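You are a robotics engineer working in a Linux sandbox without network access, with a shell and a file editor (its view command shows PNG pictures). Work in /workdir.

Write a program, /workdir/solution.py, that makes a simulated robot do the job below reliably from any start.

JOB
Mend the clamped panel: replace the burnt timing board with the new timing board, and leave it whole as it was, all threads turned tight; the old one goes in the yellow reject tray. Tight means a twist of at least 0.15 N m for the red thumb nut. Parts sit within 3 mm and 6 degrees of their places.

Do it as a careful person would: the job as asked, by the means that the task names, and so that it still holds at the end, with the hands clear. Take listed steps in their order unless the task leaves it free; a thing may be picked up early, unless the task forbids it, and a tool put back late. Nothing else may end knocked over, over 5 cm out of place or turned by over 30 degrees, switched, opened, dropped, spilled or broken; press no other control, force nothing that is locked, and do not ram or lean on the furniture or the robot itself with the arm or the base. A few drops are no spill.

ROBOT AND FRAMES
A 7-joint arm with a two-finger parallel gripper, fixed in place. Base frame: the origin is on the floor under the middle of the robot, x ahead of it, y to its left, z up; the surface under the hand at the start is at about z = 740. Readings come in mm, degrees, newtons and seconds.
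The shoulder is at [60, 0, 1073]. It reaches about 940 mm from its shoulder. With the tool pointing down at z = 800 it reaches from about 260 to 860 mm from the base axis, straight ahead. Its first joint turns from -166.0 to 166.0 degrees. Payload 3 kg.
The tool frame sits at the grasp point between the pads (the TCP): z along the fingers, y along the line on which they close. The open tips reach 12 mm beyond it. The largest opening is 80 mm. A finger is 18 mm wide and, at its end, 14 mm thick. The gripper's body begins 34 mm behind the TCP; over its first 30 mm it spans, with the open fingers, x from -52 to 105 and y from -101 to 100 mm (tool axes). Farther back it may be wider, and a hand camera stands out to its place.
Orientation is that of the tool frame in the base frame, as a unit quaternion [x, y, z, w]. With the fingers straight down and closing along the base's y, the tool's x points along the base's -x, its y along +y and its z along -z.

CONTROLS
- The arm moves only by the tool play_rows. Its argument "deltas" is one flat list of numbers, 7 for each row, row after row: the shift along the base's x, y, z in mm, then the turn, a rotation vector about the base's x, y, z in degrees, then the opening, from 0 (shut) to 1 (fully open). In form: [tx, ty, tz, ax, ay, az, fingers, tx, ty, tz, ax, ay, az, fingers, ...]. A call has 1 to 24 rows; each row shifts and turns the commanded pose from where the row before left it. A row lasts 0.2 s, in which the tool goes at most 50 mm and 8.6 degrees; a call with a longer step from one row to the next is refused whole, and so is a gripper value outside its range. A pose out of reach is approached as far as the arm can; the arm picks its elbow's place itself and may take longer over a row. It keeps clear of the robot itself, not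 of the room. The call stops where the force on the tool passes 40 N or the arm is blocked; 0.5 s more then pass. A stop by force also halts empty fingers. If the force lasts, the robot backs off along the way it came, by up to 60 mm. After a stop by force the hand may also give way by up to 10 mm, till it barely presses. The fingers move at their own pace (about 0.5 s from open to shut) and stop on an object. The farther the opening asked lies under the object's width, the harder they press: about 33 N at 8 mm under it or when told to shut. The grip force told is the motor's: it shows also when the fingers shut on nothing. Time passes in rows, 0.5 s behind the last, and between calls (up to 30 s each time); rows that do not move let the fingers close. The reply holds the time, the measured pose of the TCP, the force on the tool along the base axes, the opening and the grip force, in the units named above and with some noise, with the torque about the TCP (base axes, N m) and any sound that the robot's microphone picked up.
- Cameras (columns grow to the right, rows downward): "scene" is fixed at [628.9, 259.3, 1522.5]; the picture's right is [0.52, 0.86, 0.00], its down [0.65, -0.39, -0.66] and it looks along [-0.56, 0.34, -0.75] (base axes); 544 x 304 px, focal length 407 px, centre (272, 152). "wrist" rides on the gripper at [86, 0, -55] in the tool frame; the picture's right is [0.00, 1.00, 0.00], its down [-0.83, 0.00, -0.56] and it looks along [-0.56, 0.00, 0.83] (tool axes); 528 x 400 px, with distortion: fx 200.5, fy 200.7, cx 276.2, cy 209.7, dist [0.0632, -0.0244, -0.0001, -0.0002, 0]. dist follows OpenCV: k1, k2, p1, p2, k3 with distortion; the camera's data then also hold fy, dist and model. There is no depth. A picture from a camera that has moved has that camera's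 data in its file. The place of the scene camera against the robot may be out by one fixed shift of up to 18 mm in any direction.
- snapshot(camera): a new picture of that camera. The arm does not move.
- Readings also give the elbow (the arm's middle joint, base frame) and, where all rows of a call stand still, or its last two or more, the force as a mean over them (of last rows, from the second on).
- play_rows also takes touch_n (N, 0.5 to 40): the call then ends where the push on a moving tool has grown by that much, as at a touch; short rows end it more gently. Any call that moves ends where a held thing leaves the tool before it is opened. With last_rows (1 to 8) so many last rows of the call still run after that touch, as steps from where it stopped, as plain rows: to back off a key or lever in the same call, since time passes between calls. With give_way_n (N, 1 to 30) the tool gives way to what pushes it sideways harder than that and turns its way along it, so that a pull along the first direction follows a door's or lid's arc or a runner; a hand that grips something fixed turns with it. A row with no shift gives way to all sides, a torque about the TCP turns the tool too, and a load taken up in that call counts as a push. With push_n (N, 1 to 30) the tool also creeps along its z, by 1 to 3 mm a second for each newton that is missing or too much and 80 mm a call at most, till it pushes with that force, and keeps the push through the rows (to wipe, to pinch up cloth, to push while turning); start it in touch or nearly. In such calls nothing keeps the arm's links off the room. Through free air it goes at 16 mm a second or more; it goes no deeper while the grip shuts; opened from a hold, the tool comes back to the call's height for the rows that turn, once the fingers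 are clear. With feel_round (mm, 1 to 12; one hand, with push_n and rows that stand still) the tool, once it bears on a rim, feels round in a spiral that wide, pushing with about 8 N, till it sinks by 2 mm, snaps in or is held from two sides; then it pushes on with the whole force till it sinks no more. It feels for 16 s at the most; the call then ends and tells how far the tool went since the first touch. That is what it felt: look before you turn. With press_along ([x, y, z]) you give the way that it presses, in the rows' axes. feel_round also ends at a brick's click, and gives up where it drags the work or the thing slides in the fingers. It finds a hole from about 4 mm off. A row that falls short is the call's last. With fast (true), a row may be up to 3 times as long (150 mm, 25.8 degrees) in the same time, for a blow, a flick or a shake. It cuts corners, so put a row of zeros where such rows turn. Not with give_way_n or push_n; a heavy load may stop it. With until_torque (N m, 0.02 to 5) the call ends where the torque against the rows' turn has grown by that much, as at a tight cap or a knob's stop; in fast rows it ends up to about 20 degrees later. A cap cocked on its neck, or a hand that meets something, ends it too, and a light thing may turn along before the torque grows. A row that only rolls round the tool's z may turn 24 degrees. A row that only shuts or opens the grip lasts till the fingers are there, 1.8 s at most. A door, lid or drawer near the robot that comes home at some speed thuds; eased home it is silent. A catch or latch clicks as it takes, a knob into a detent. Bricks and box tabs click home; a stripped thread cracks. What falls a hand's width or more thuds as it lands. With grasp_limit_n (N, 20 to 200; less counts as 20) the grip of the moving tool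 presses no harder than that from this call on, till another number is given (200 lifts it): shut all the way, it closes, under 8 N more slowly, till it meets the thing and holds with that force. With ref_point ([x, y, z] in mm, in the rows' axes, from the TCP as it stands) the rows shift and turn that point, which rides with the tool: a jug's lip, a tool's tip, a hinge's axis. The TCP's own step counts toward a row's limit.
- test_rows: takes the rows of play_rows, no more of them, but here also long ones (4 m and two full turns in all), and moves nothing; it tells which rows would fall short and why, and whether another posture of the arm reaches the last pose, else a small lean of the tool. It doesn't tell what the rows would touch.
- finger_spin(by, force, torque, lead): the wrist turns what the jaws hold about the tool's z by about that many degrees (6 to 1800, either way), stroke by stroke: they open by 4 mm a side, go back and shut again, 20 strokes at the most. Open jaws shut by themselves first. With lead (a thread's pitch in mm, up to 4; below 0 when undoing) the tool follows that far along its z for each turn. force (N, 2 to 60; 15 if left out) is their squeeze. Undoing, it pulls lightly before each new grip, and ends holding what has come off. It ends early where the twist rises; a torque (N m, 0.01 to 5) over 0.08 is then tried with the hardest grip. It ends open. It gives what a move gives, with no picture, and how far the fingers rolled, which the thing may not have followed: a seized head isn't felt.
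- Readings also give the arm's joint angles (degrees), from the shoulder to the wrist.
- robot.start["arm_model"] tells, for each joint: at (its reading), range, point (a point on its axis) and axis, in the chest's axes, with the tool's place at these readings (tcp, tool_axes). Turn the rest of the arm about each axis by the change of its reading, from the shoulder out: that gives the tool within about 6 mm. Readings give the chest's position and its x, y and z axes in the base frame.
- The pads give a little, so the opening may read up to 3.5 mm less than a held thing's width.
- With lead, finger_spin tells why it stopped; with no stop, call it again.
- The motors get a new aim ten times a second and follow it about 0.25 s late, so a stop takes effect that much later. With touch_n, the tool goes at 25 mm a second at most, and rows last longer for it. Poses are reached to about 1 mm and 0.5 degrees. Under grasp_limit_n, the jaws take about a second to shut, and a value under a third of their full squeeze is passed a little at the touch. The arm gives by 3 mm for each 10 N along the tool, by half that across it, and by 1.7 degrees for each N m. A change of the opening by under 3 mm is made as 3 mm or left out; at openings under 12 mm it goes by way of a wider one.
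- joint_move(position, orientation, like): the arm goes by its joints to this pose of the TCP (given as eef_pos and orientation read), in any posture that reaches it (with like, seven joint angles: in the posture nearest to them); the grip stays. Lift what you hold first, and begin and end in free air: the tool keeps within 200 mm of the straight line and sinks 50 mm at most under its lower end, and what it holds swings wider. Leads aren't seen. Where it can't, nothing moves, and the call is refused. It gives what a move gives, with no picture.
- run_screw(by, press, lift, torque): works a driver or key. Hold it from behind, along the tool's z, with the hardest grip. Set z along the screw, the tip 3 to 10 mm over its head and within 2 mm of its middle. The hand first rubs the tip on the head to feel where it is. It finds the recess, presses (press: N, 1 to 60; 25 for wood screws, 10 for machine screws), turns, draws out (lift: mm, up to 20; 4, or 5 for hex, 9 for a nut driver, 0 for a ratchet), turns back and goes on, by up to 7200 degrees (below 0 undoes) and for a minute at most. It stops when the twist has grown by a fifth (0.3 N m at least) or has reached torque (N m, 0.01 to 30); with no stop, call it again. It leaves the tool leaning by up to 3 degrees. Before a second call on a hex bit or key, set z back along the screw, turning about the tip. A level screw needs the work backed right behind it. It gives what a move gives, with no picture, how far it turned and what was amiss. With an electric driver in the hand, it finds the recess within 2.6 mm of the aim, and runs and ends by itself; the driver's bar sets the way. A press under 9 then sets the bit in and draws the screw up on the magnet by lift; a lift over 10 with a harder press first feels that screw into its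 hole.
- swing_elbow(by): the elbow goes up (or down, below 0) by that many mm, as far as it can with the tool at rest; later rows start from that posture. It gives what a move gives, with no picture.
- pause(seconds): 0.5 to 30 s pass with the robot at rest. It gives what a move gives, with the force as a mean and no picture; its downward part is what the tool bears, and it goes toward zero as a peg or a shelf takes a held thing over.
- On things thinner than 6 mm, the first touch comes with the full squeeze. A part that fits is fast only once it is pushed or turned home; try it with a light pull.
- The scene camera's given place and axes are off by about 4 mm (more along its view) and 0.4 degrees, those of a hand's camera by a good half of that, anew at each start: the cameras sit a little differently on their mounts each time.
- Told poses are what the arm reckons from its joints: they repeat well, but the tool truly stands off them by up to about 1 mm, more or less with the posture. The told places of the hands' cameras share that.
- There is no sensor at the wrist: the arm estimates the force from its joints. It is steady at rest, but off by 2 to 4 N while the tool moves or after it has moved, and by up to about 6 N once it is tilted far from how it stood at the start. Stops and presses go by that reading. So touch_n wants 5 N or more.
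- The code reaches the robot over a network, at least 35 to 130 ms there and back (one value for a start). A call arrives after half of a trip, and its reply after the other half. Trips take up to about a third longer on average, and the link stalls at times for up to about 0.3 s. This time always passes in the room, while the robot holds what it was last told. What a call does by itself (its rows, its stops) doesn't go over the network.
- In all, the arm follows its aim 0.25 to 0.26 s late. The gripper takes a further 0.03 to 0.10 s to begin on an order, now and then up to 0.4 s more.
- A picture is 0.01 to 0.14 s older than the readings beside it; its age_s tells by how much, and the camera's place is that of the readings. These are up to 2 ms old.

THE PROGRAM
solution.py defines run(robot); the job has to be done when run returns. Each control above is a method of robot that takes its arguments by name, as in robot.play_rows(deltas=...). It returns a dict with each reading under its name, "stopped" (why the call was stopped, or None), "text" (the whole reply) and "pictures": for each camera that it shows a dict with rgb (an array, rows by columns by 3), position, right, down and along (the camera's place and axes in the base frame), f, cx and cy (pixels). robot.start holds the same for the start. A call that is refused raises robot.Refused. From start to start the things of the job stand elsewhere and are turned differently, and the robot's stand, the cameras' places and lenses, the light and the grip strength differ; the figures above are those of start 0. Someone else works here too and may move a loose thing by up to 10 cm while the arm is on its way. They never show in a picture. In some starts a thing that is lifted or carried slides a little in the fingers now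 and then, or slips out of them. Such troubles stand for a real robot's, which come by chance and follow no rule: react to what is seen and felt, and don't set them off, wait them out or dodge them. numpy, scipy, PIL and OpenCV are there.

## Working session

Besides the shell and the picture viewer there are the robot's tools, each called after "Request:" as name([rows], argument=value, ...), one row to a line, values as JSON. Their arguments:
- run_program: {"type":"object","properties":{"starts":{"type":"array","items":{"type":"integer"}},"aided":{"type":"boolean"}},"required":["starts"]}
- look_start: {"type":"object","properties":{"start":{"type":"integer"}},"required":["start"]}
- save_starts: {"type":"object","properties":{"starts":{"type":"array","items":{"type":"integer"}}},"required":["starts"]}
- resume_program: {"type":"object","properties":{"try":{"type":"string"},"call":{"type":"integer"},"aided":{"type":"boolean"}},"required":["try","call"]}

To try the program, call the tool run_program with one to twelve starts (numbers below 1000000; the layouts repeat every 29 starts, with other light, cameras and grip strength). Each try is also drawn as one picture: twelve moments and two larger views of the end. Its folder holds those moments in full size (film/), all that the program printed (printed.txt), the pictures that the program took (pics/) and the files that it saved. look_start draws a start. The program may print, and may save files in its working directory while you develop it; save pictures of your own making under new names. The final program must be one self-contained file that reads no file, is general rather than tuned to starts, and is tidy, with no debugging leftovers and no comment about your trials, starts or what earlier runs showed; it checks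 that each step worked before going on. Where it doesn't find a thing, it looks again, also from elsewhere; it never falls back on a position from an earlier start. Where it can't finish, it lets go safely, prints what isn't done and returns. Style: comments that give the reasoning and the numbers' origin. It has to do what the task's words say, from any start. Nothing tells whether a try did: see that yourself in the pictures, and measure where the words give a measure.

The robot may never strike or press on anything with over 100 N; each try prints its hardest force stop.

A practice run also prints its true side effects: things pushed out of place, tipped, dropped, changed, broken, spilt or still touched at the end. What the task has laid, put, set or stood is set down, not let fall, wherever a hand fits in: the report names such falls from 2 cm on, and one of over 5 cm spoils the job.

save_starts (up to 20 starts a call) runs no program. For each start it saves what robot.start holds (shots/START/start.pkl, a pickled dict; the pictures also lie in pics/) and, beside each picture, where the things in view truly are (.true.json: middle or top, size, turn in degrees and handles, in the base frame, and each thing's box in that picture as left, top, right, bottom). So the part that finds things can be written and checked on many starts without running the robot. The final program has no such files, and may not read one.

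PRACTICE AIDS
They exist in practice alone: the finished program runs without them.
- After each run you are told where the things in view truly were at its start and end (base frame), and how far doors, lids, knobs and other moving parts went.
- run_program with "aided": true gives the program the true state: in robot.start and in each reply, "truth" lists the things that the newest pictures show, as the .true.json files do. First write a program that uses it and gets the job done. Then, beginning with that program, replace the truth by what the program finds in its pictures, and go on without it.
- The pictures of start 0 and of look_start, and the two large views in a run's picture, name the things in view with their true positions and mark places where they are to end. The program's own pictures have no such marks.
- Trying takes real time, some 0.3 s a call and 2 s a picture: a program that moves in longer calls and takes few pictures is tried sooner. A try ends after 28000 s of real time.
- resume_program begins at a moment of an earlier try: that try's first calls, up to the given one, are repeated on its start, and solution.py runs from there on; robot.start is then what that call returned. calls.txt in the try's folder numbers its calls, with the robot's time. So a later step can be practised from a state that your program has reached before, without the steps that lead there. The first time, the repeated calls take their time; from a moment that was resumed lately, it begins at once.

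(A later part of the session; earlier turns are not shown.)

View /workdir/pics/scenes0.png

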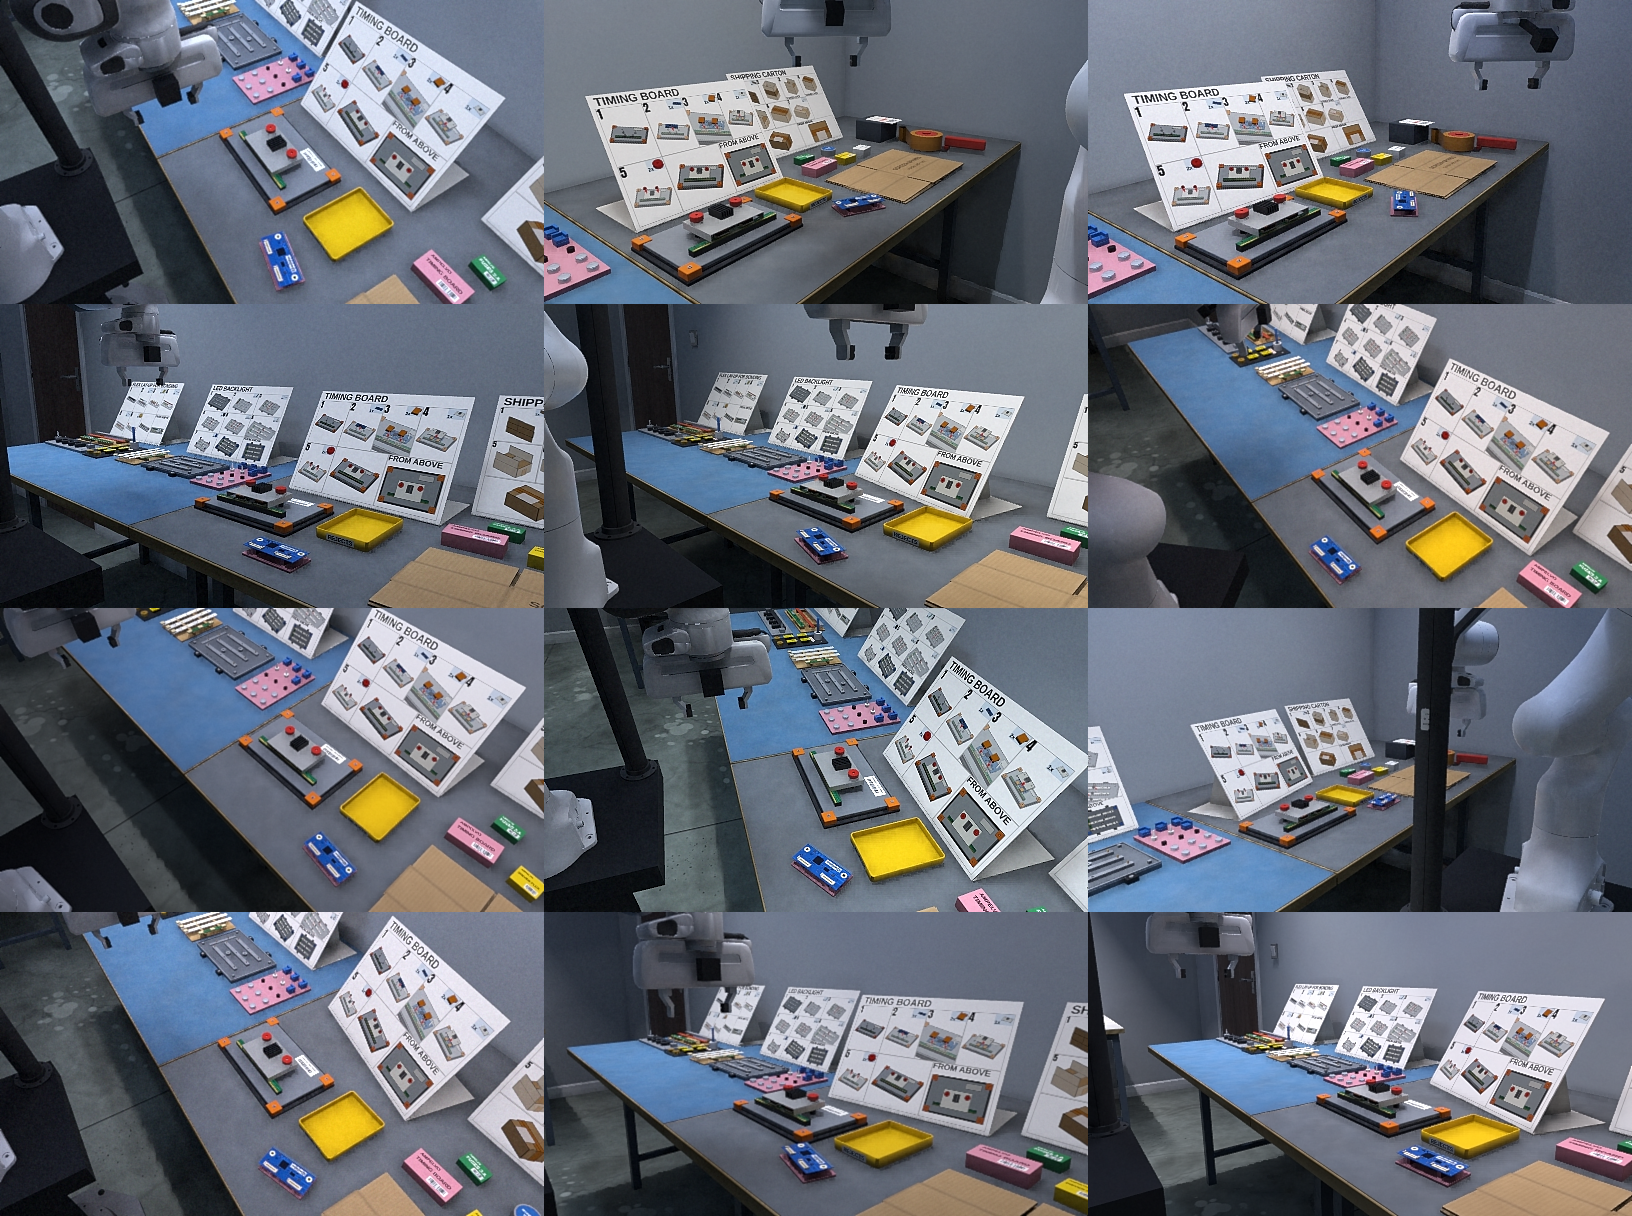

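View /workdir/pics/wrists.png

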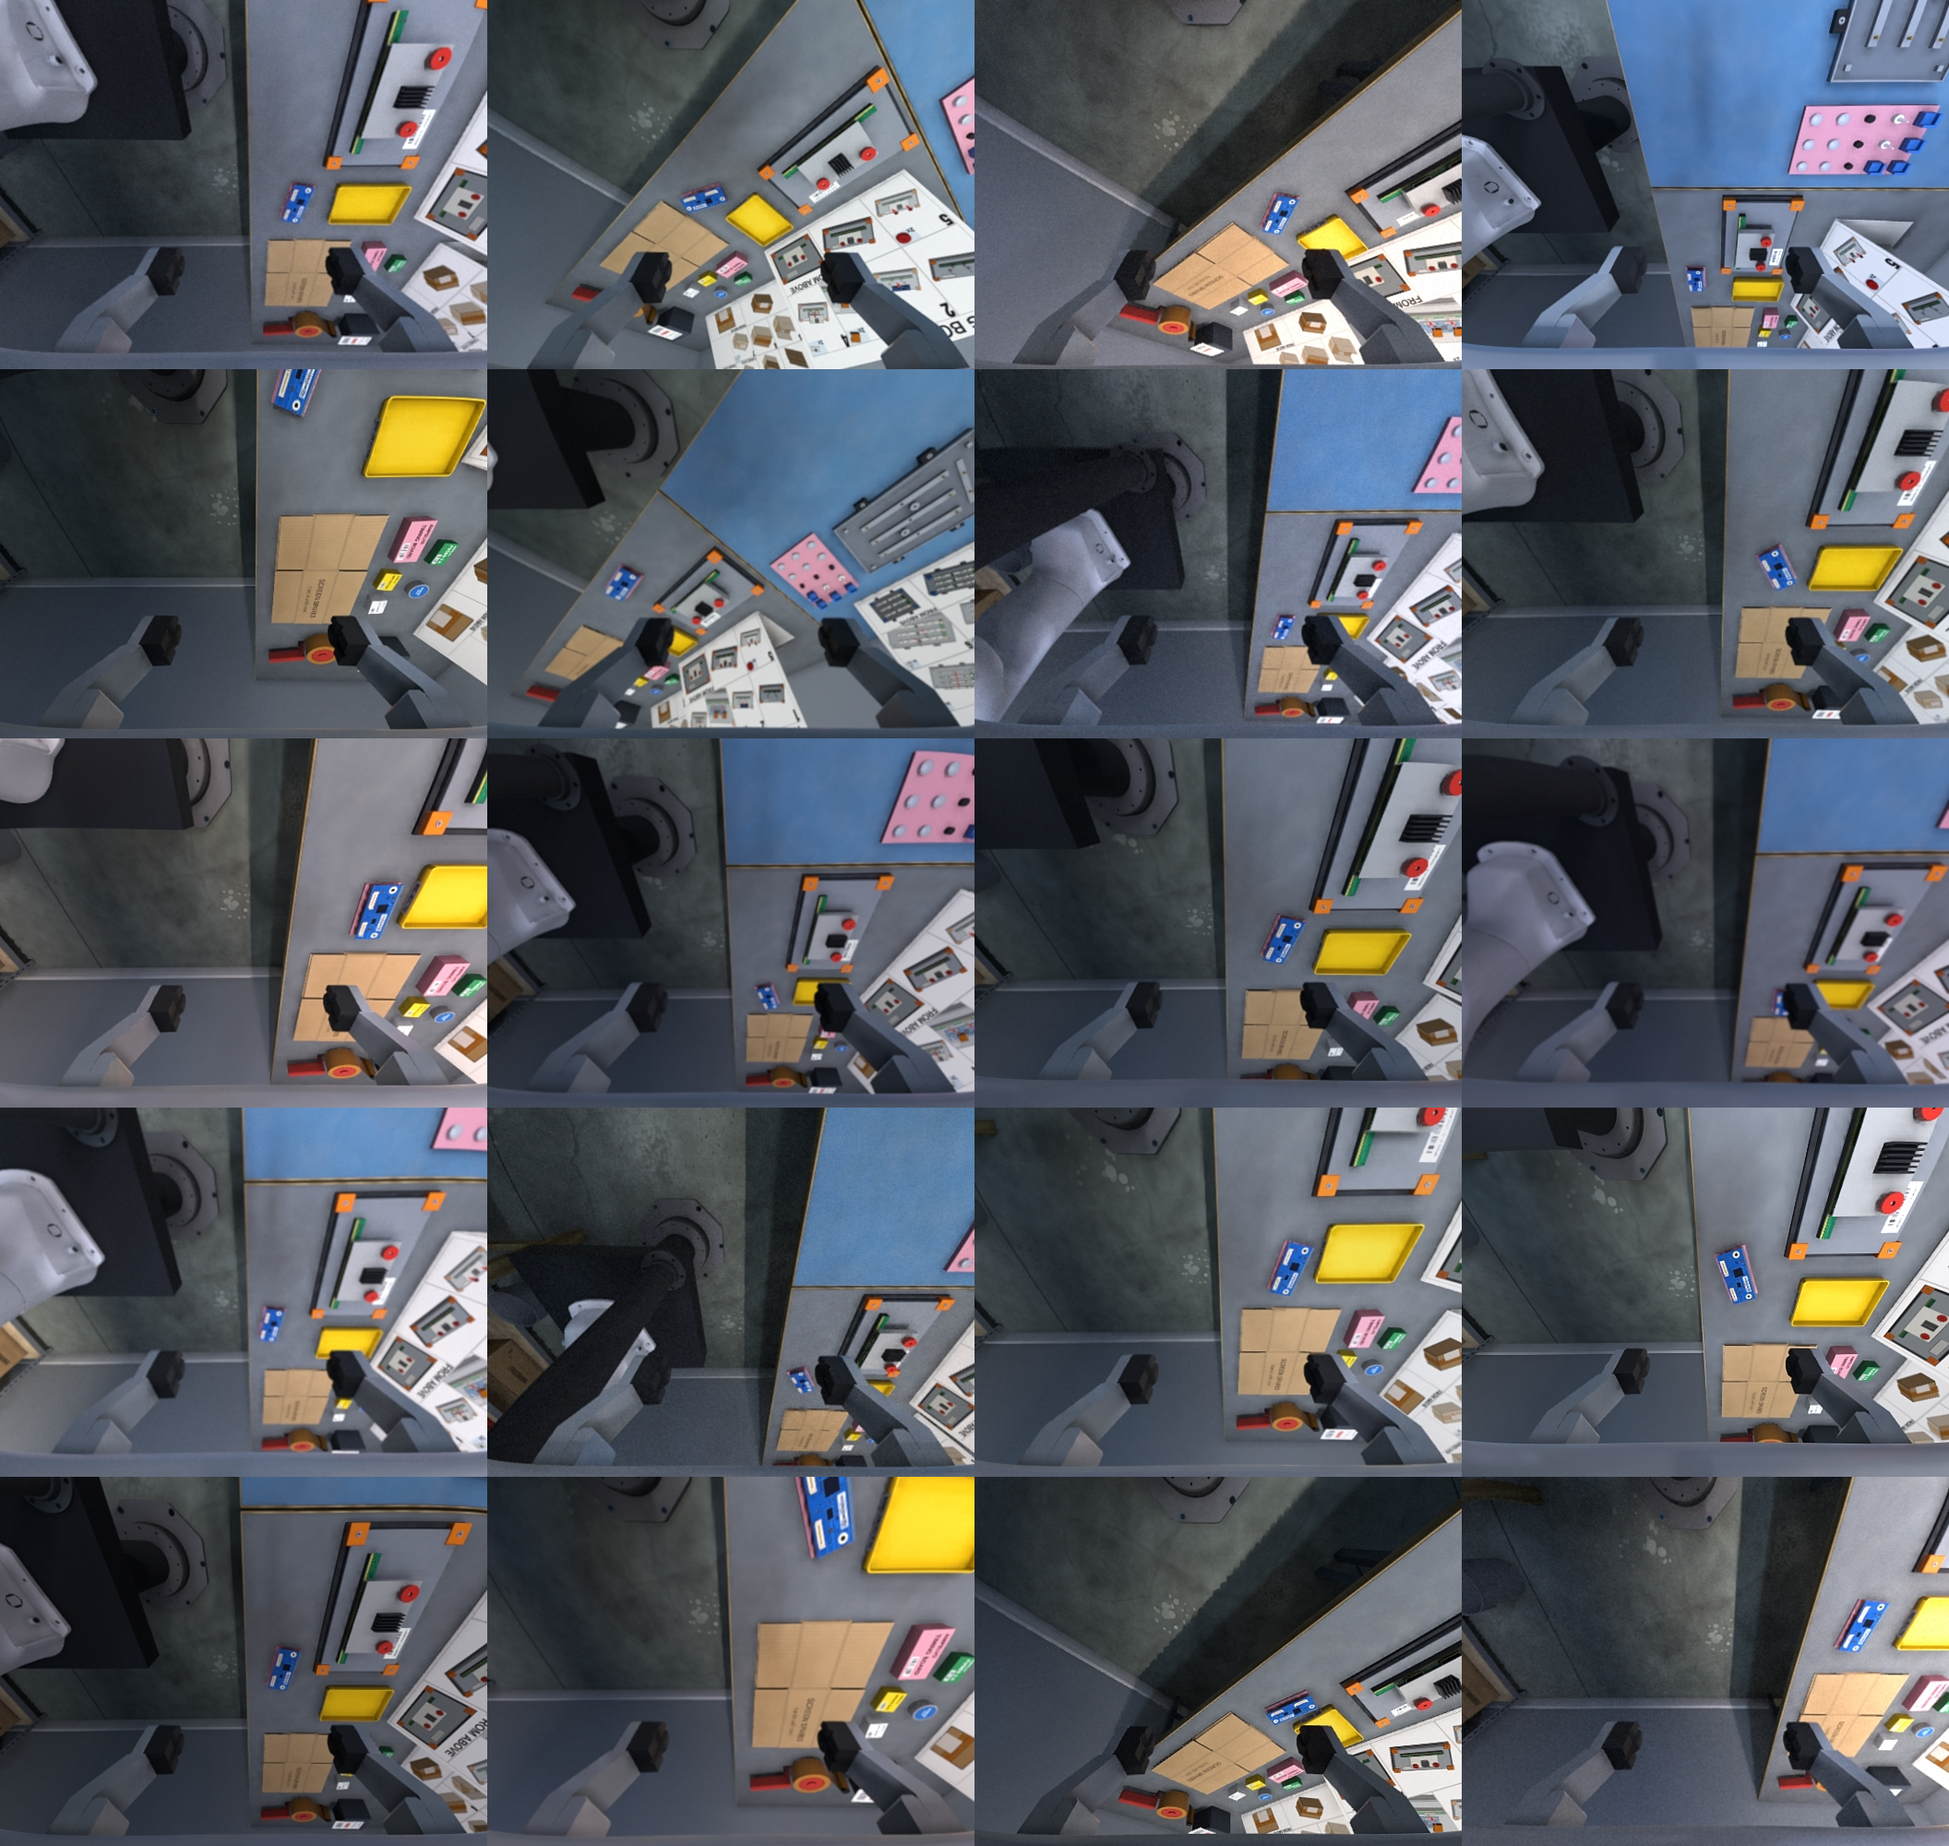

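```bash
mkdir -p /workdir/dev; cd /workdir; cat > dev/base.py <<'EOF'
import numpy as np, cv2, pickle
from scipy.spatial.transform import Rotation as Rot

def Rdown(yaw, pitch=0.0):
    """tool down; camera side (tool x) points along yaw(deg); pitch tilts fingers away from camera side"""
    a=np.radians(yaw)
    x=np.array([np.cos(a),np.sin(a),0]); z=np.array([0,0,-1.0]); y=np.cross(z,x)
    R=np.stack([x,y,z],1)
    return R@Rot.from_euler('y',-pitch,degrees=True).as_matrix()

class Arm:
    def __init__(s,robot):
        s.r=robot; s.last=robot.start; s.g=min(1.0,s.last['grip_width']/80); s.n=0
    @property
    def p(s): return np.array(s.last['eef_pos'],float)
    @property
    def R(s): return Rot.from_quat(s.last['orientation']).as_matrix()
    def log(s,tag):
        l=s.last
        print(tag,'t',l['time'],'p',l['eef_pos'],'q',l['orientation'],'F',l['ft_force'],'T',l['wrist_torque'],'w',l['grip_width'],l['finger_force'],'J',l['joint angles'],'stop',l['stopped'])
    def rows(s,rows,**k):
        s.last=s.r.play_rows(deltas=[float(v) for r in rows for v in r],**k); return s.last
    def move(s,p=None,R=None,g=None,step=40,astep=8,**k):
        p=s.p if p is None else np.array(p,float); R=s.R if R is None else R
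        if g is not None: s.g=g
        d=p-s.p; rv=Rot.from_matrix(R@s.R.T).as_rotvec(degrees=True)
        n=int(max(1,np.ceil(np.linalg.norm(d)/step),np.ceil(np.linalg.norm(rv)/astep)))
        rows=[list(d/n)+list(rv/n)+[s.g]]*n
        for i in range(0,n,24):
            s.rows(rows[i:i+24],**k)
            if s.last['stopped']: break
        return s.last
    def snap(s,name,cam='wrist'):
        r=s.r.snapshot(camera=cam); p=r['pictures'][cam]
        d=dict(p); d['eef_pos']=r.get('eef_pos'); d['orientation']=r.get('orientation'); d['truth']=r.get('truth'); d['grip_width']=r.get('grip_width')
        pickle.dump(d,open(name+'.pkl','wb'))
        return d
def thing(truth,name,i=0):
    return [t for t in truth if t['name']==name][i]
EOF
cat > dev/e1.py <<'EOF'
def run(robot):
    a=Arm(robot)
    print(robot.start.get('truth'))
    a.move([80,500,1000],Rdown(180)); a.log('m1'); print(a.last['text']); print(a.last.keys(), a.last['pictures'].keys())
    a.move([80,540,950],Rdown(270)); a.log('m2')
    a.snap('a')
    a.move([80,600,860],Rdown(270)); a.log('m3')
    a.snap('b')
    a.move([80,560,830],Rdown(270)); a.log('m3')
    a.snap('c')
    a.move([80,600,950],Rdown(270)); a.log('m3')
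    for i,(x,y,z) in enumerate([(40,700,950),(160,700,950),(280,700,950),(280,680,860),(160,680,880),(40,680,880)]):
        a.move([x,y,z],Rdown(270,20)); a.log('s%d'%i)
        a.snap('s%d'%i)
    a.move([200,560,950],Rdown(270)); 
    a.move([318,480,830],Rdown(270)); a.log('nb'); a.snap('nb')
    a.move([318,520,790],Rdown(270)); a.log('nb'); a.snap('nb2')
    a.move([318,520,900],Rdown(270)); 
EOF
cat dev/base.py dev/e1.py > solution.py
```

```text
(no output)
```

Request:
run_program(starts=[0], aided=true)

```text
start 0: the program ran to its end; ended at 24 s after 26 calls; force stops 0; side effects: none; picture: runs/003_start0/film.png
truly, at the start (base frame, mm): new timing board middle [318.0, 466.0, 761.0], turned -12.0 degrees; shield cover middle [80.0, 591.0, 789.0], turned 0.0 degrees; red thumb nut middle [33.0, 613.0, 797.0], turned 0.0 degrees; red thumb nut middle [127.0, 613.0, 797.0], turned 0.0 degrees; yellow reject tray top [320.0, 633.0, 744.0], turned -180.0 degrees; board rest middle [318.0, 466.0, 749.0], turned -12.0 degrees
truly, at the end (base frame, mm): new timing board middle [318.0, 466.0, 761.0], turned -12.0 degrees; shield cover middle [80.0, 591.0, 789.0], turned 0.0 degrees; red thumb nut middle [33.0, 613.0, 797.0], turned 0.0 degrees; red thumb nut middle [127.0, 613.0, 797.0], turned 0.0 degrees; yellow reject tray top [320.0, 633.0, 744.0], turned -180.0 degrees; board rest middle [318.0, 466.0, 749.0], turned -12.0 degrees; yellow reject tray middle [320.0, 633.0, 751.0], turned 0.0 degrees; small brown carton left wall middle [530.0, 523.0, 748.0], turned to 2.0 degrees (shut 90.0, open 0.0); small brown carton left bottom flap middle [530.0, 443.0, 748.0], turned to 0.0 degrees (shut 90.0, open 0.0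); small brown carton left top flap middle [530.0, 603.0, 748.0], turned to 0.0 degrees (shut 90.0, open 0.0); small brown carton middle [565.0, 523.0, 742.0], turned 0.0 degrees; small brown carton front bottom flap middle [565.0, 439.0, 742.0], turned to 0.0 degrees (shut 90.0, open 0.0); small brown carton front top flap middle [565.0, 607.0, 742.0], turned to 0.0 degrees (shut 90.0, open 0.0); timing board box middle [515.0, 708.0, 754.0], turned 3.0 degrees; timing board leaflet middle [155.0, 863.0, 873.0], turned 2.0 degrees; fuse box middle [550.0, 798.0, 751.0], turned -4.0 degrees
truly, parts that move: small brown carton left top flap turns from 90 (shut) to 0 (open) degrees: 0 at the start, 0 to 0 on the way, 0 at the end; small brown carton left wall turns from 90 (shut) to 0 (open) degrees: 2 at the start, 2 to 2 on the way, 2 at the end; small brown carton front top flap turns from 90 (shut) to 0 (open) degrees: 0 at the start, 0 to 0 on the way, 0 at the end; small brown carton left bottom flap turns from 90 (shut) to 0 (open) degrees: 0 at the start, 0 to 0 on the way, 0 at the end; small brown carton front bottom flap turns from 90 (shut) to 0 (open) degrees: 0 at the start, 0 to 0 on the way, 0 at the end
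 allow a turn about the tool's z of: [30.0, -290.0]
chest position: [-0.0, -0.1, 1073.1]
chest axes: [[1.0, 0.0, 0.0], [0.0, 1.0, 0.0001], [0.0, -0.0001, 1.0]]
dict_keys(['stopped', 'text', 'time', 'eef_pos', 'orientation', 'ft_force', 'wrist_torque', 'grip_width', 'finger_force', 'joint angles', 'elbow', "joints allow a turn about the tool's z of", 'chest position', 'chest axes', 'truth', 'pictures']) dict_keys([])
m2 t 4.4 p [80.3, 539.9, 949.5] q [0.708, -0.706, 0.001, 0.002] F [0.7, -0.8, -0.9] T [0.06, 0.05, 0.05] w 79.9 0.0 J [74.8, 8.3, 13.1, 127.7, -2.5, 44.5, -0.6] stop None
m3 t 5.7 p [79.6, 599.9, 859.9] q [-0.707, 0.707, 0.002, -0.002] F [0.7, -1.5, 1.2] T [0.16, 0.11, 0.01] w 79.9 0.1 J [80.1, 26.3, 8.1, 116.3, -5.4, 37.8, 1.6] stop None
m3 t 7.0 p [80.3, 560.1, 830.3] q [0.707, -0.707, 0.001, -0.001] F [0.1, -1.6, -1.5] T [0.1, 0.07, 0.09] w 79.9 0.0 J [79.8, 24.8, 7.8, 124.8, -6.7, 30.8, 2.6] stop None
m3 t 8.7 p [79.9, 599.8, 950.0] q [0.707, -0.707, 0.001, 0.0] F [1.0, -0.7, -1.1] T [0.07, 0.08, 0.1] w 79.9 0.0 J [78.2, 17.2, 10.5, 114.8, -4.3, 48.4, 1.0] stop None
s0 t 9.9 p [39.7, 700.3, 950.3] q [-0.695, 0.698, 0.122, 0.121] F [-0.7, -1.9, 0.2] T [0.16, -0.16, -0.11] w 79.9 0.1 J [84.6, 26.2, 7.4, 107.6, -7.6, 26.7, 7.0] stop None
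s1 t 11.4 p [159.1, 699.9, 949.8] q [0.697, -0.695, -0.125, -0.123] F [-2.5, -1.7, 0.1] T [0.19, -0.38, -0.16] w 79.9 0.0 J [71.8, 27.4, 10.5, 106.2, -2.7, 26.8, -7.6] stop None
s2 t 13.0 p [280.8, 699.8, 949.3] q [0.697, -0.695, -0.125, -0.123] F [-0.5, -1.3, -0.2] T [0.22, -0.17, -0.01] w 79.9 0.1 J [60.7, 32.2, 12.5, 98.4, 0.6, 31.1, -20.4] stop None
s3 t 14.3 p [280.2, 680.1, 861.1] q [-0.694, 0.699, 0.124, 0.125] F [0.0, -1.5, 0.0] T [0.13, -0.05, 0.04] w 79.9 0.0 J [61.8, 38.0, 10.5, 103.4, 1.5, 20.1, -21.9] stop None
s4 t 15.8 p [161.0, 680.3, 879.7] q [-0.696, 0.697, 0.119, 0.125] F [0.4, -1.0, 0.2] T [0.1, 0.03, 0.09] w 79.9 0.0 J [74.5, 31.8, 7.0, 110.9, -2.3, 17.9, -8.1] stop None
s5 t 17.5 p [39.1, 679.3, 879.9] q [0.698, -0.695, -0.124, -0.118] F [-0.8, -0.8, 1.1] T [-0.02, -0.05, -0.08] w 79.9 0.0 J [87.2, 30.6, 4.3, 112.8, -6.0, 17.1, 5.7] stop None
nb t 21.2 p [317.7, 480.0, 829.9] q [0.708, -0.706, -0.001, -0.001] F [0.3, -0.9, 0.6] T [0.04, 0.08, -0.05] w 79.9 0.0 J [61.9, 22.7, -0.1, 128.3, 0.2, 28.9, -28.5] stop None
nb t 22.4 p [317.8, 520.4, 789.9] q [-0.707, 0.708, -0.001, -0.003] F [0.5, -0.9, -0.6] T [0.0, -0.03, 0.02] w 79.9 0.0 J [65.1, 32.3, -1.3, 119.3, 1.3, 28.7, -27.2] stop None
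```

```bash
cd /workdir; ls runs/003_start0 runs/003_start0/*/; head -c 2500 runs/003_start0/printed.txt; cat > dev/mont.py <<'EOF'
import sys,pickle,numpy as np,cv2
from PIL import Image
# usage: mont.py out scale cols files...
out=sys.argv[1]; sc=float(sys.argv[2]); cols=int(sys.argv[3]); ims=[]
for f in sys.argv[4:]:
    im=pickle.load(open(f,'rb'))['rgb'] if f.endswith('.pkl') else np.array(Image.open(f).convert('RGB'))
    im=cv2.resize(im,None,fx=sc,fy=sc,interpolation=cv2.INTER_CUBIC)
    cv2.putText(im,f.split('/')[-1][:-4],(4,14),0,0.5,(0,255,0),1)
    ims.append(im)
h=max(i.shape[0] for i in ims); w=max(i.shape[1] for i in ims)
ims=[np.pad(i,((0,h-i.shape[0]),(0,w-i.shape[1]),(0,0))) for i in ims]
while len(ims)%cols: ims.append(np.zeros_like(ims[0]))
Image.fromarray(np.vstack([np.hstack(ims[i:i+cols]) for i in range(0,len(ims),cols)])).save(out)
EOF
R=runs/003_start0; F=$(find $R -name 's0.pkl' | xargs dirname); python3 dev/mont.py pics/m.png 1.5 2 $F/s{0,1,2,3,4,5}.pkl;  python3 dev/mont.py pics/m2.png 1.5 2 $F/{a,b,c,nb}.pkl
```

```text
runs/003_start0:
a.pkl
b.pkl
c.pkl
calls.txt
film
film.png
nb.pkl
nb2.pkl
pics
printed.txt
s0.pkl
s1.pkl
s2.pkl
s3.pkl
s4.pkl
s5.pkl
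solution.py

runs/003_start0/film/:
00_0s.png
01_0s.png
02_6s.png
03_6s.png
04_11s.png
05_11s.png
06_18s.png
07_18s.png
08_24s.png
09_24s.png
10_24s.png
11_24s.png

runs/003_start0/pics/:
000_scene.json
000_scene.png
000_wrist.json
000_wrist.png
003_wrist.json
003_wrist.png
006_wrist.json
006_wrist.png
008_wrist.json
008_wrist.png
011_wrist.json
011_wrist.png
014_wrist.json
014_wrist.png
016_wrist.json
016_wrist.png
018_wrist.json
018_wrist.png
020_wrist.json
020_wrist.png
023_wrist.json
023_wrist.png
026_wrist.json
026_wrist.png
028_wrist.json
028_wrist.png
[{'name': 'new timing board', 'centre': [318.0, 466.0, 761.0], 'size': [112.0, 50.0, 5.0], 'yaw': -12.0, 'tilt': 0, 'foot_top_z': [758.0, 763.0]}, {'name': 'shield cover', 'centre': [80.0, 591.0, 789.0], 'size': [128.0, 85.0, 32.0], 'yaw': 0.0, 'tilt': 0, 'foot_top_z': [773.0, 805.0]}, {'name': 'red thumb nut', 'centre': [33.0, 613.0, 797.0], 'size': [26.0, 26.0, 14.0], 'yaw': 0.0, 'tilt': 0, 'foot_top_z': [790.0, 804.0]}, {'name': 'red thumb nut', 'centre': [127.0, 613.0, 797.0], 'size': [26.0, 26.0, 14.0], 'yaw': 0.0, 'tilt': 0, 'foot_top_z': [790.0, 804.0]}, {'name': 'yellow reject tray', 'top': [320.0, 633.0, 744.0], 'size': [106.0, 150.0], 'yaw': -180.0}, {'name': 'board rest', 'centre': [318.0, 466.0, 749.0], 'size': [110.0, 60.0, 18.0], 'yaw': -12.0, 'tilt': 0, 'foot_top_z': [740.0, 758.0]}]
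m1 t 1.4 p [79.6, 500.7, 1000.3] q [0.0, 1.0, -0.003, 0.001] F [0.6, -1.7, 0.1] T [0.17, 0.07, -0.1] w 79.9 0.1 J [78.8, -2.7, 9.0, 132.9, 0.5, 50.0, 87.4] stop None
time: 1.4
eef_pos: [79.6, 500.7, 1000.3]
orientation: [0.0, 1.0, -0.003, 0.001]
ft_force: [0.6, -1.7, 0.1]
wrist_torque: [0.17, 0.07, -0.1]
grip_width: 79.9
finger_force: 0.1
joint angles: [78.8, -2.7, 9.0, 132.9, 0.5, 50.0, 87.4]
elbow: [60.1, 68.1, 1392.8]
joints allow a turn about the tool's z of: [30.0, -290.0]
chest position: [-0.0, -0.1, 1073.1]
chest axes: [[1.0, 0.0, 0.0], [0.0, 1.0, 0.0001], [0.0, -0.0001, 1.0]]
dict_keys(['stopped', 'text', 'time', 'eef_pos', 'orientation', 'ft_force', 'wrist_torque', 'grip_width', 'finger_force', 'joint angles', 'elbow', "joints allow a turn about the tool's z of", 'chest position', 'chest axes', 'truth', 'pictures']) dict_keys([])
m2 t 4.4 p [80.3, 539.9, 949.5] q [0.708, -0.706, 0.001, 0.002] F [0.7, -0.8, -0.9] T [0.06, 0.05, 0.05] w 79.9 0.0 J [74.8, 8.3, 13.1, 127.7, -2.5, 44.5, -0.6] stop None
m3 t 5.7 p [79.6, 599.9, 859.9] q [-0.707, 0.707, 0.002, -0.002] F [0.7, -1.5, 1.2] T [0.16, 0.11, 0.01] w 79.9 0.1 J [80.1, 26.3, 8.1, 116.3, -5.4, 37.8, 1.6] stop None
m3 t 7.0 p [80.3, 560.1, 830.3] q [0.707, -0.707, 0.001, -0.001] F [0.1, -1.6, -1.5] T [0.1, 0.07, 0.09] w 79.9 0.0 J [79.8, 24.8, 7.8, 124.8, -6.7, 30.8, 2.6] stop None
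m3 t 8.7 p [79.9, 599.8, 950.0] q [0.707, -0.707, 0.001, 0.0] F [1.0, -0.7, -1.1] T [0.07, 0.08, 0.1] w 79.9 0.0 J [78.2, 17.2, 10.5, 114.8, -4.3, 48.4, 1.0] stop None
s0 t 9.9 p [39.7, 700.3, 950.3] q [-0.695, 0.698, 0.122, 0.121] F [-0.7, -1.9, 0.2] T [0.16, -0.16, -0.11] w 79.9 0.1 J [84.6, 26.2, 7.4, 107.6, -7.6, 26.7, 7.0
```

View /workdir/pics/m.png

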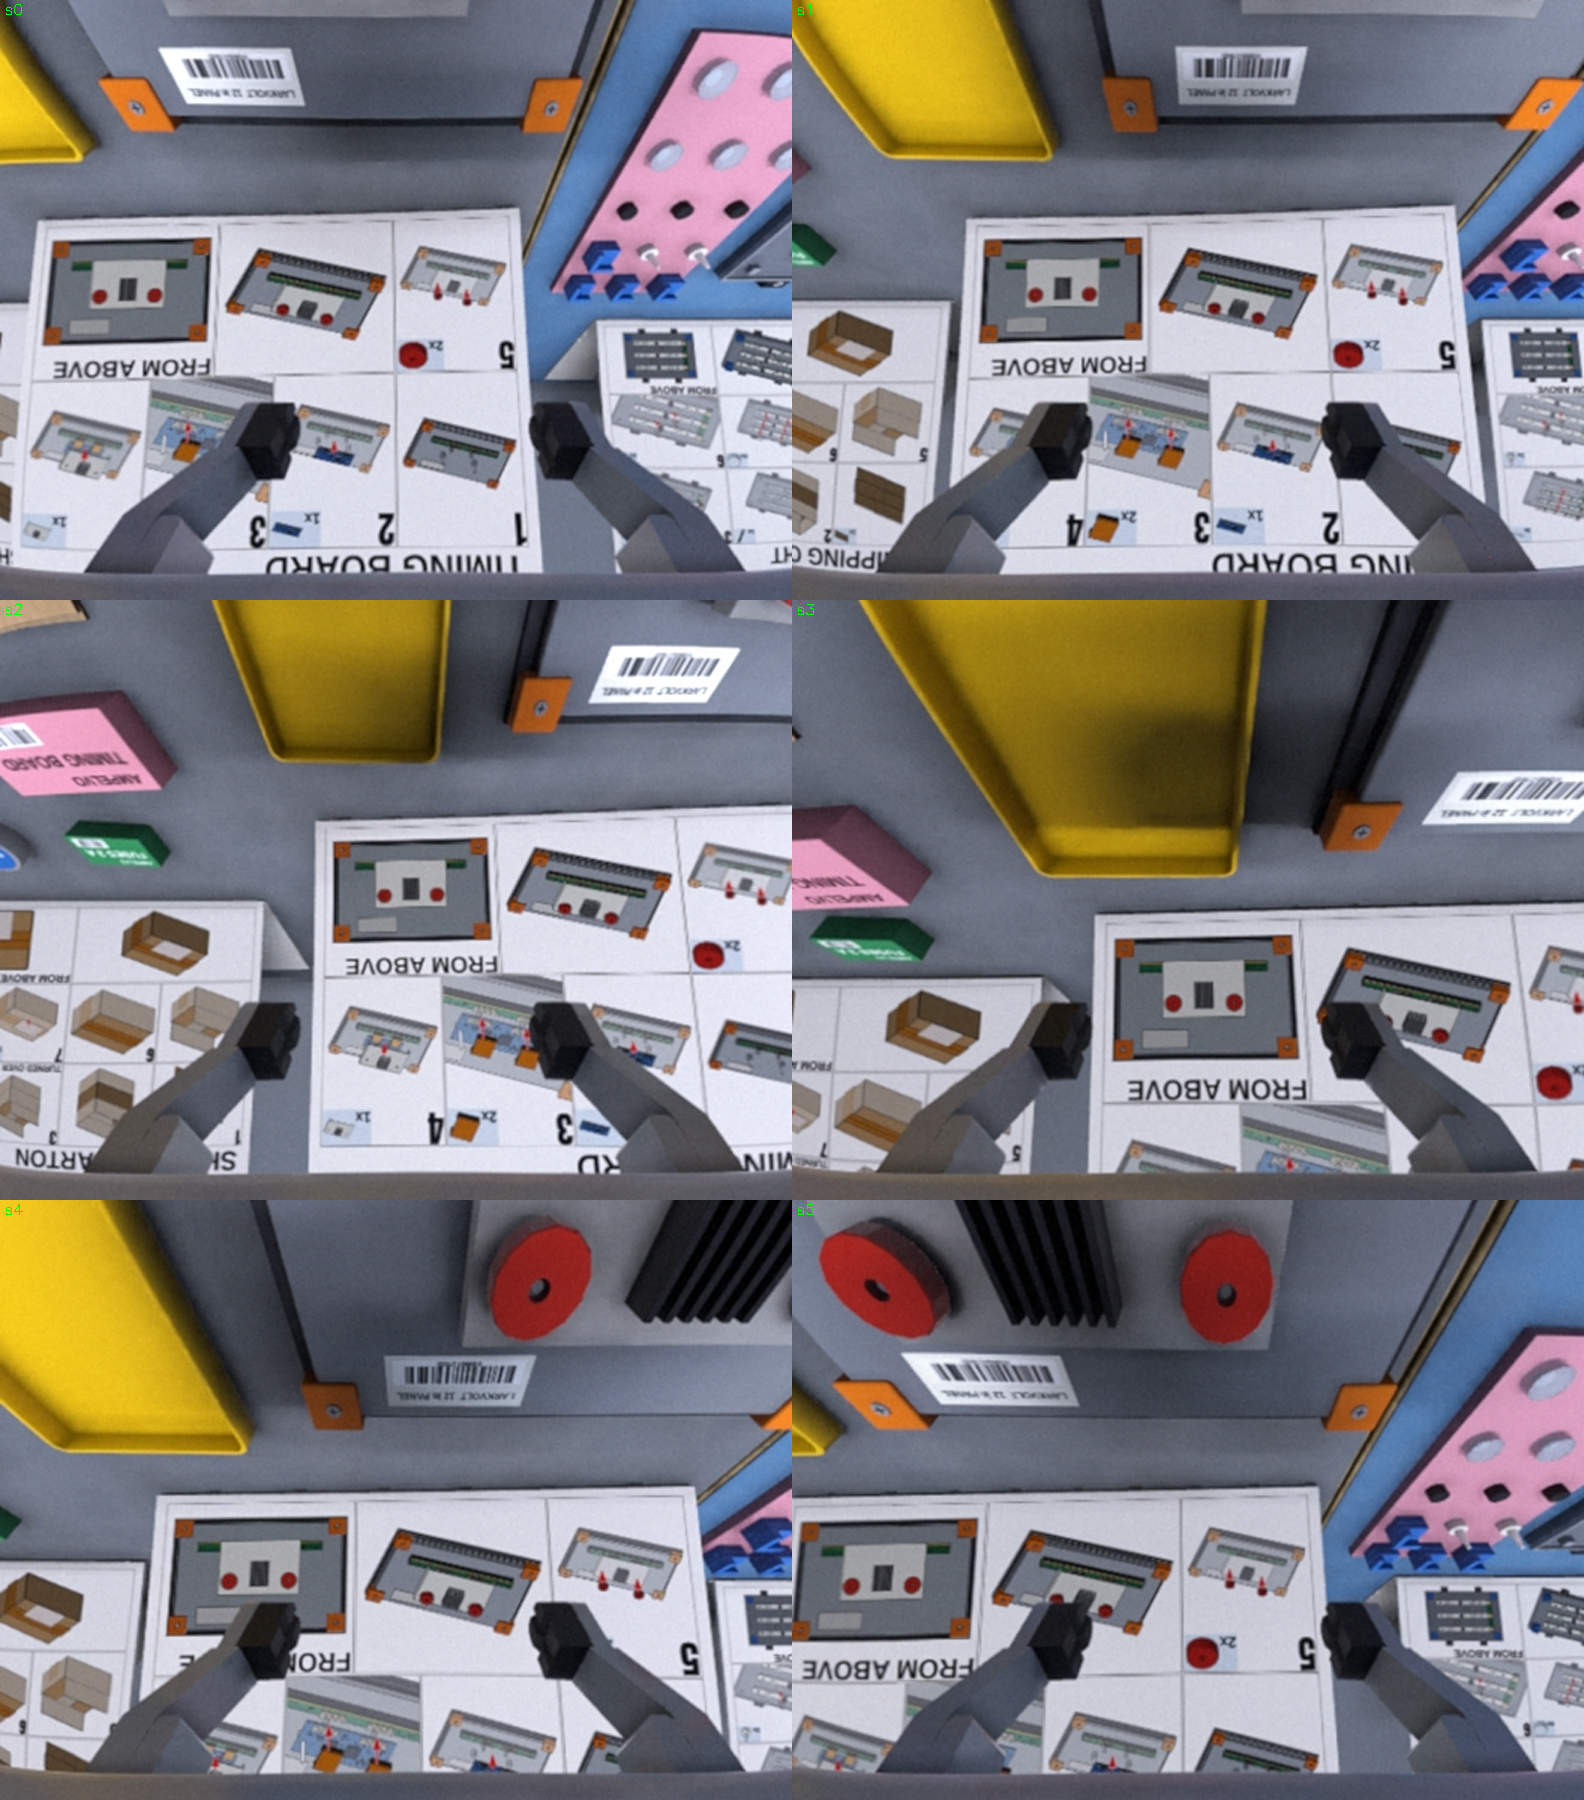

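View /workdir/pics/m2.png

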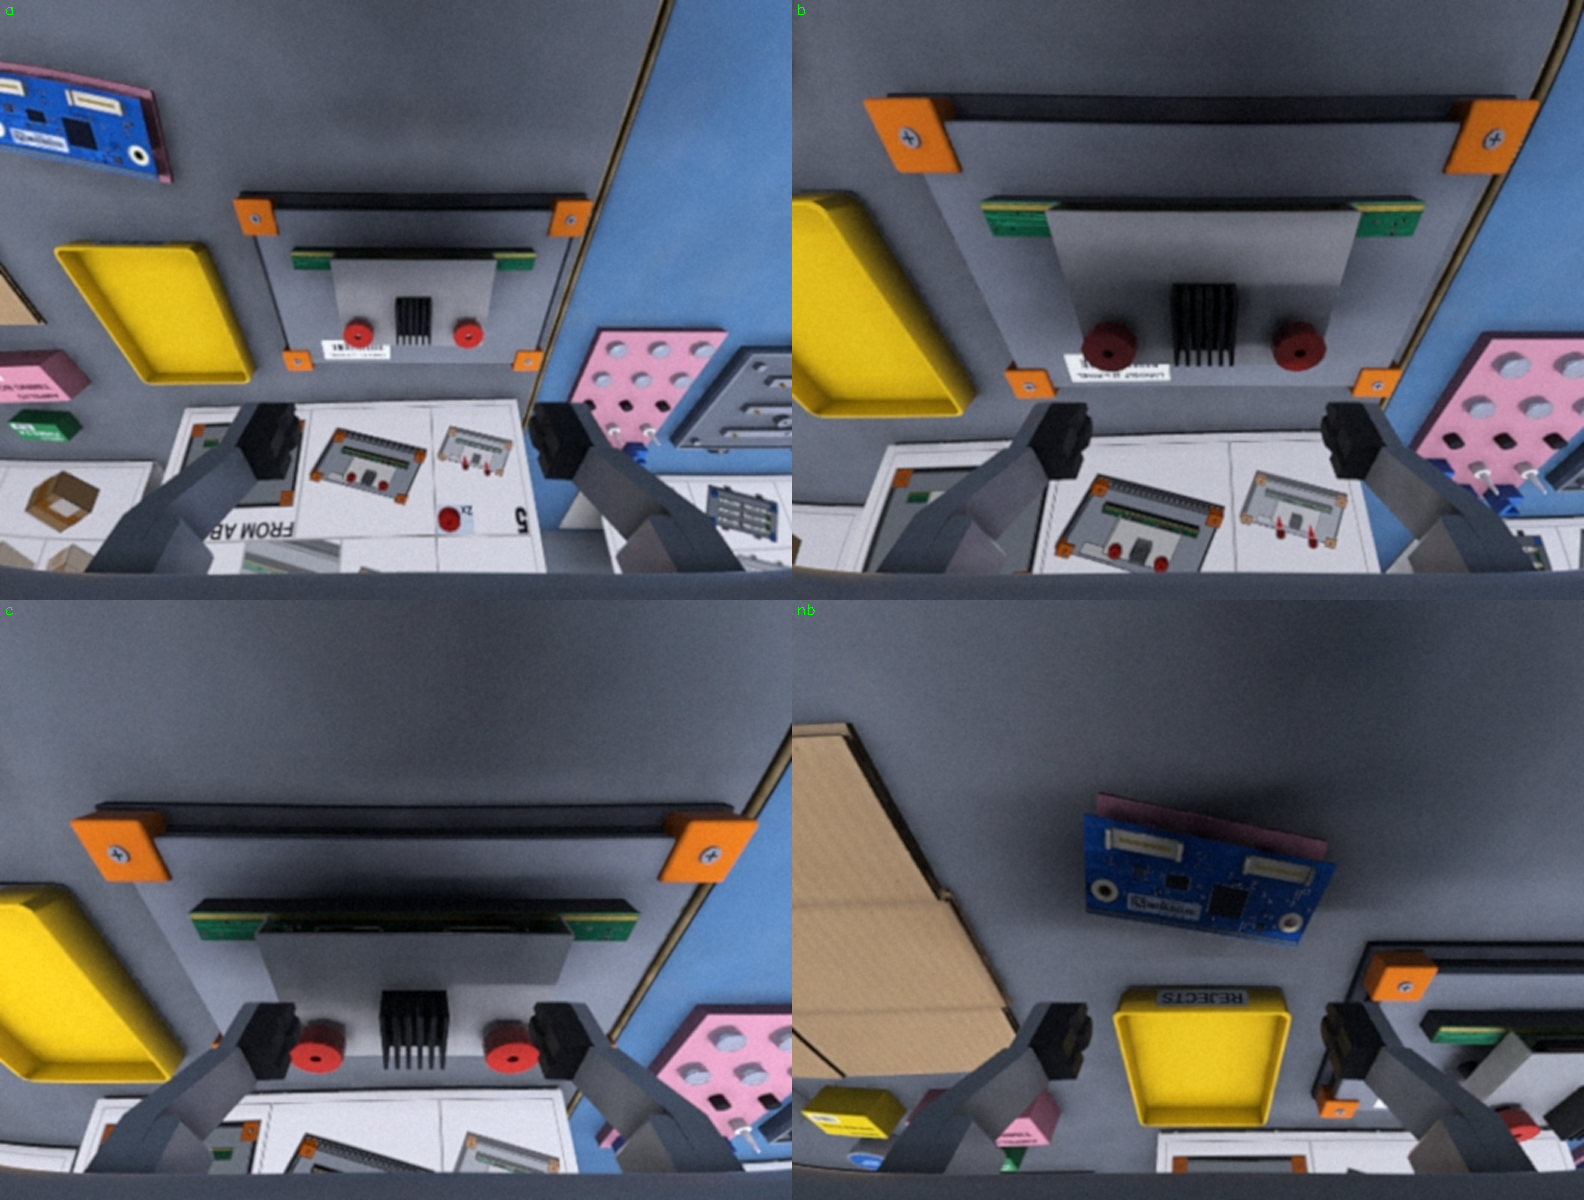

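```bash
cd /workdir; cat > dev/geo.py <<'EOF'
import numpy as np, cv2, pickle
from PIL import Image
def load(f): return pickle.load(open(f,'rb'))
def proj(c,P):
    P=np.asarray(P,float); d=P-np.array(c['position'])
    z=d@np.array(c['along']); x=d@np.array(c['right'])/z; y=d@np.array(c['down'])/z
    if 'dist' in c:
        k1,k2,p1,p2,k3=c['dist']; r2=x*x+y*y; s=1+k1*r2+k2*r2*r2+k3*r2**3
        x,y=x*s+2*p1*x*y+p2*(r2+2*x*x), y*s+p1*(r2+2*y*y)+2*p2*x*y
    return np.stack([c['cx']+c['f']*x,c['cy']+c.get('fy',c['f'])*y],-1)
def ray(c,uv):
    uv=np.asarray(uv,float).reshape(-1,1,2)
    K=np.array([[c['f'],0,c['cx']],[0,c.get('fy',c['f']),c['cy']],[0,0,1]])
    n=cv2.undistortPointsIter(uv,K,np.array(c.get('dist',np.zeros(5)),float),None,None,(3,50,1e-9)).reshape(-1,2)
    return n[:,:1]*np.array(c['right'])+n[:,1:]*np.array(c['down'])+np.array(c['along'])
def hit(c,uv,z):
    r=ray(c,uv); p=np.array(c['position']); return p+r*((z-p[2])/r[:,2])[:,None]
def tri(cs,uvs):
    A=np.zeros((3,3));b=np.zeros(3)
    for c,uv in zip(cs,uvs):
        r=ray(c,uv)[0]; r/=np.linalg.norm(r); M=np.eye(3)-np.outer(r,r); A+=M; b+=M@np.array(c['position'])
    return np.linalg.solve(A,b)
def ortho(c,cen,hw,hh,z,s=4,yaw=0,grid=10):
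    u=np.arange(-hw*s,hw*s+1)/s; v=np.arange(hh*s,-hh*s-1,-1)/s
    U,V=np.meshgrid(u,v); a=np.radians(yaw)
    P=np.stack([cen[0]+U*np.cos(a)-V*np.sin(a),cen[1]+U*np.sin(a)+V*np.cos(a),np.full_like(U,z)],-1)
    m=proj(c,P).astype(np.float32)
    im=cv2.remap(c['rgb'],m[...,0],m[...,1],cv2.INTER_CUBIC)
    if grid:
        im=(255*(im/255.)**0.6).astype(np.uint8)
        for x in range(-(hw//grid)*grid,hw+1,grid):
            for y in range(-(hh//grid)*grid,hh+1,grid):
                cv2.circle(im,(int((x+hw)*s),int((hh-y)*s)),1,(0,255,0) if x and y else (255,0,255),-1)
            if x%(2*grid)==0: cv2.putText(im,str(x),(int((x+hw)*s)-8,10),0,0.35,(0,255,0),1)
        for y in range(-(hh//grid)*grid,hh+1,grid):
            cv2.putText(im,str(y),(0,int((hh-y)*s)+3),0,0.35,(0,255,0),1)
    return im
def save(f,ims,cols=2):
    ims=list(ims)
    h=max(i.shape[0] for i in ims); w=max(i.shape[1] for i in ims)
    ims=[np.pad(i,((0,h-i.shape[0]),(0,w-i.shape[1]),(0,0))) for i in ims]
    while len(ims)%cols: ims.append(np.zeros_like(ims[0]))
    Image.fromarray(np.vstack([np.hstack(ims[i:i+cols]) for i in range(0,len(ims),cols)])).save(f)
EOF
python3 -c "
import sys; sys.path.insert(0,'dev')
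from geo import *
R='runs/003_start0/'
b=load(R+'b.pkl'); c=load(R+'c.pkl'); s4=load(R+'s4.pkl');s5=load(R+'s5.pkl')
save('pics/m.png',[ortho(b,(80,591),80,55,790),ortho(c,(80,591),80,55,790),ortho(b,(80,591),80,55,804),ortho(s5,(80,591),80,55,804)])
"
```

```text
(no output)
```

View /workdir/pics/m.png

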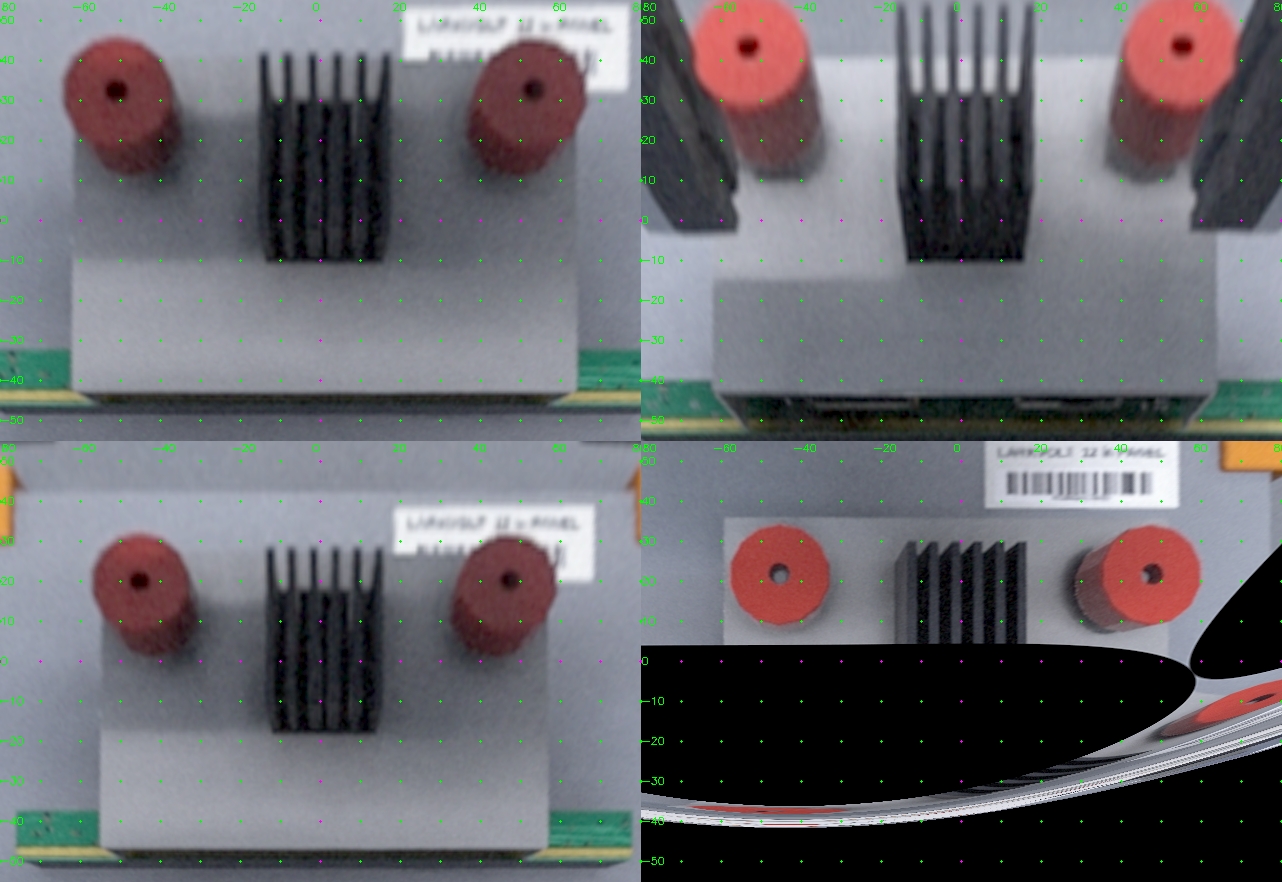

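```bash
cd /workdir; cat > dev/e2.py <<'EOF'
def tr(a,names=('red thumb nut',)):
    for t in a.last.get('truth') or []:
        if t['name'] in names: print('    ',t['name'],t['centre'],t['yaw'],t['tilt'],t['size'],t['foot_top_z'])
def run(robot):
    a=Arm(robot)
    a.move([33,600,900],Rdown(330),g=36/80); a.log('m1')
    a.move([33,613,830],Rdown(330)); a.log('m1')
    a.move([33,613,805],Rdown(330),step=10,touch_n=8); a.log('m2')
    a.snap('a')
    for i in range(3):
        a.last=robot.finger_spin(by=-360,force=30,lead=-1.0); a.log('spin'); print(a.last['text'])
        d=a.snap('sp%d'%i); a.last['truth']=d['truth']; tr(a)
EOF
cat dev/base.py dev/e2.py > solution.py
```

```text
(no output)
```

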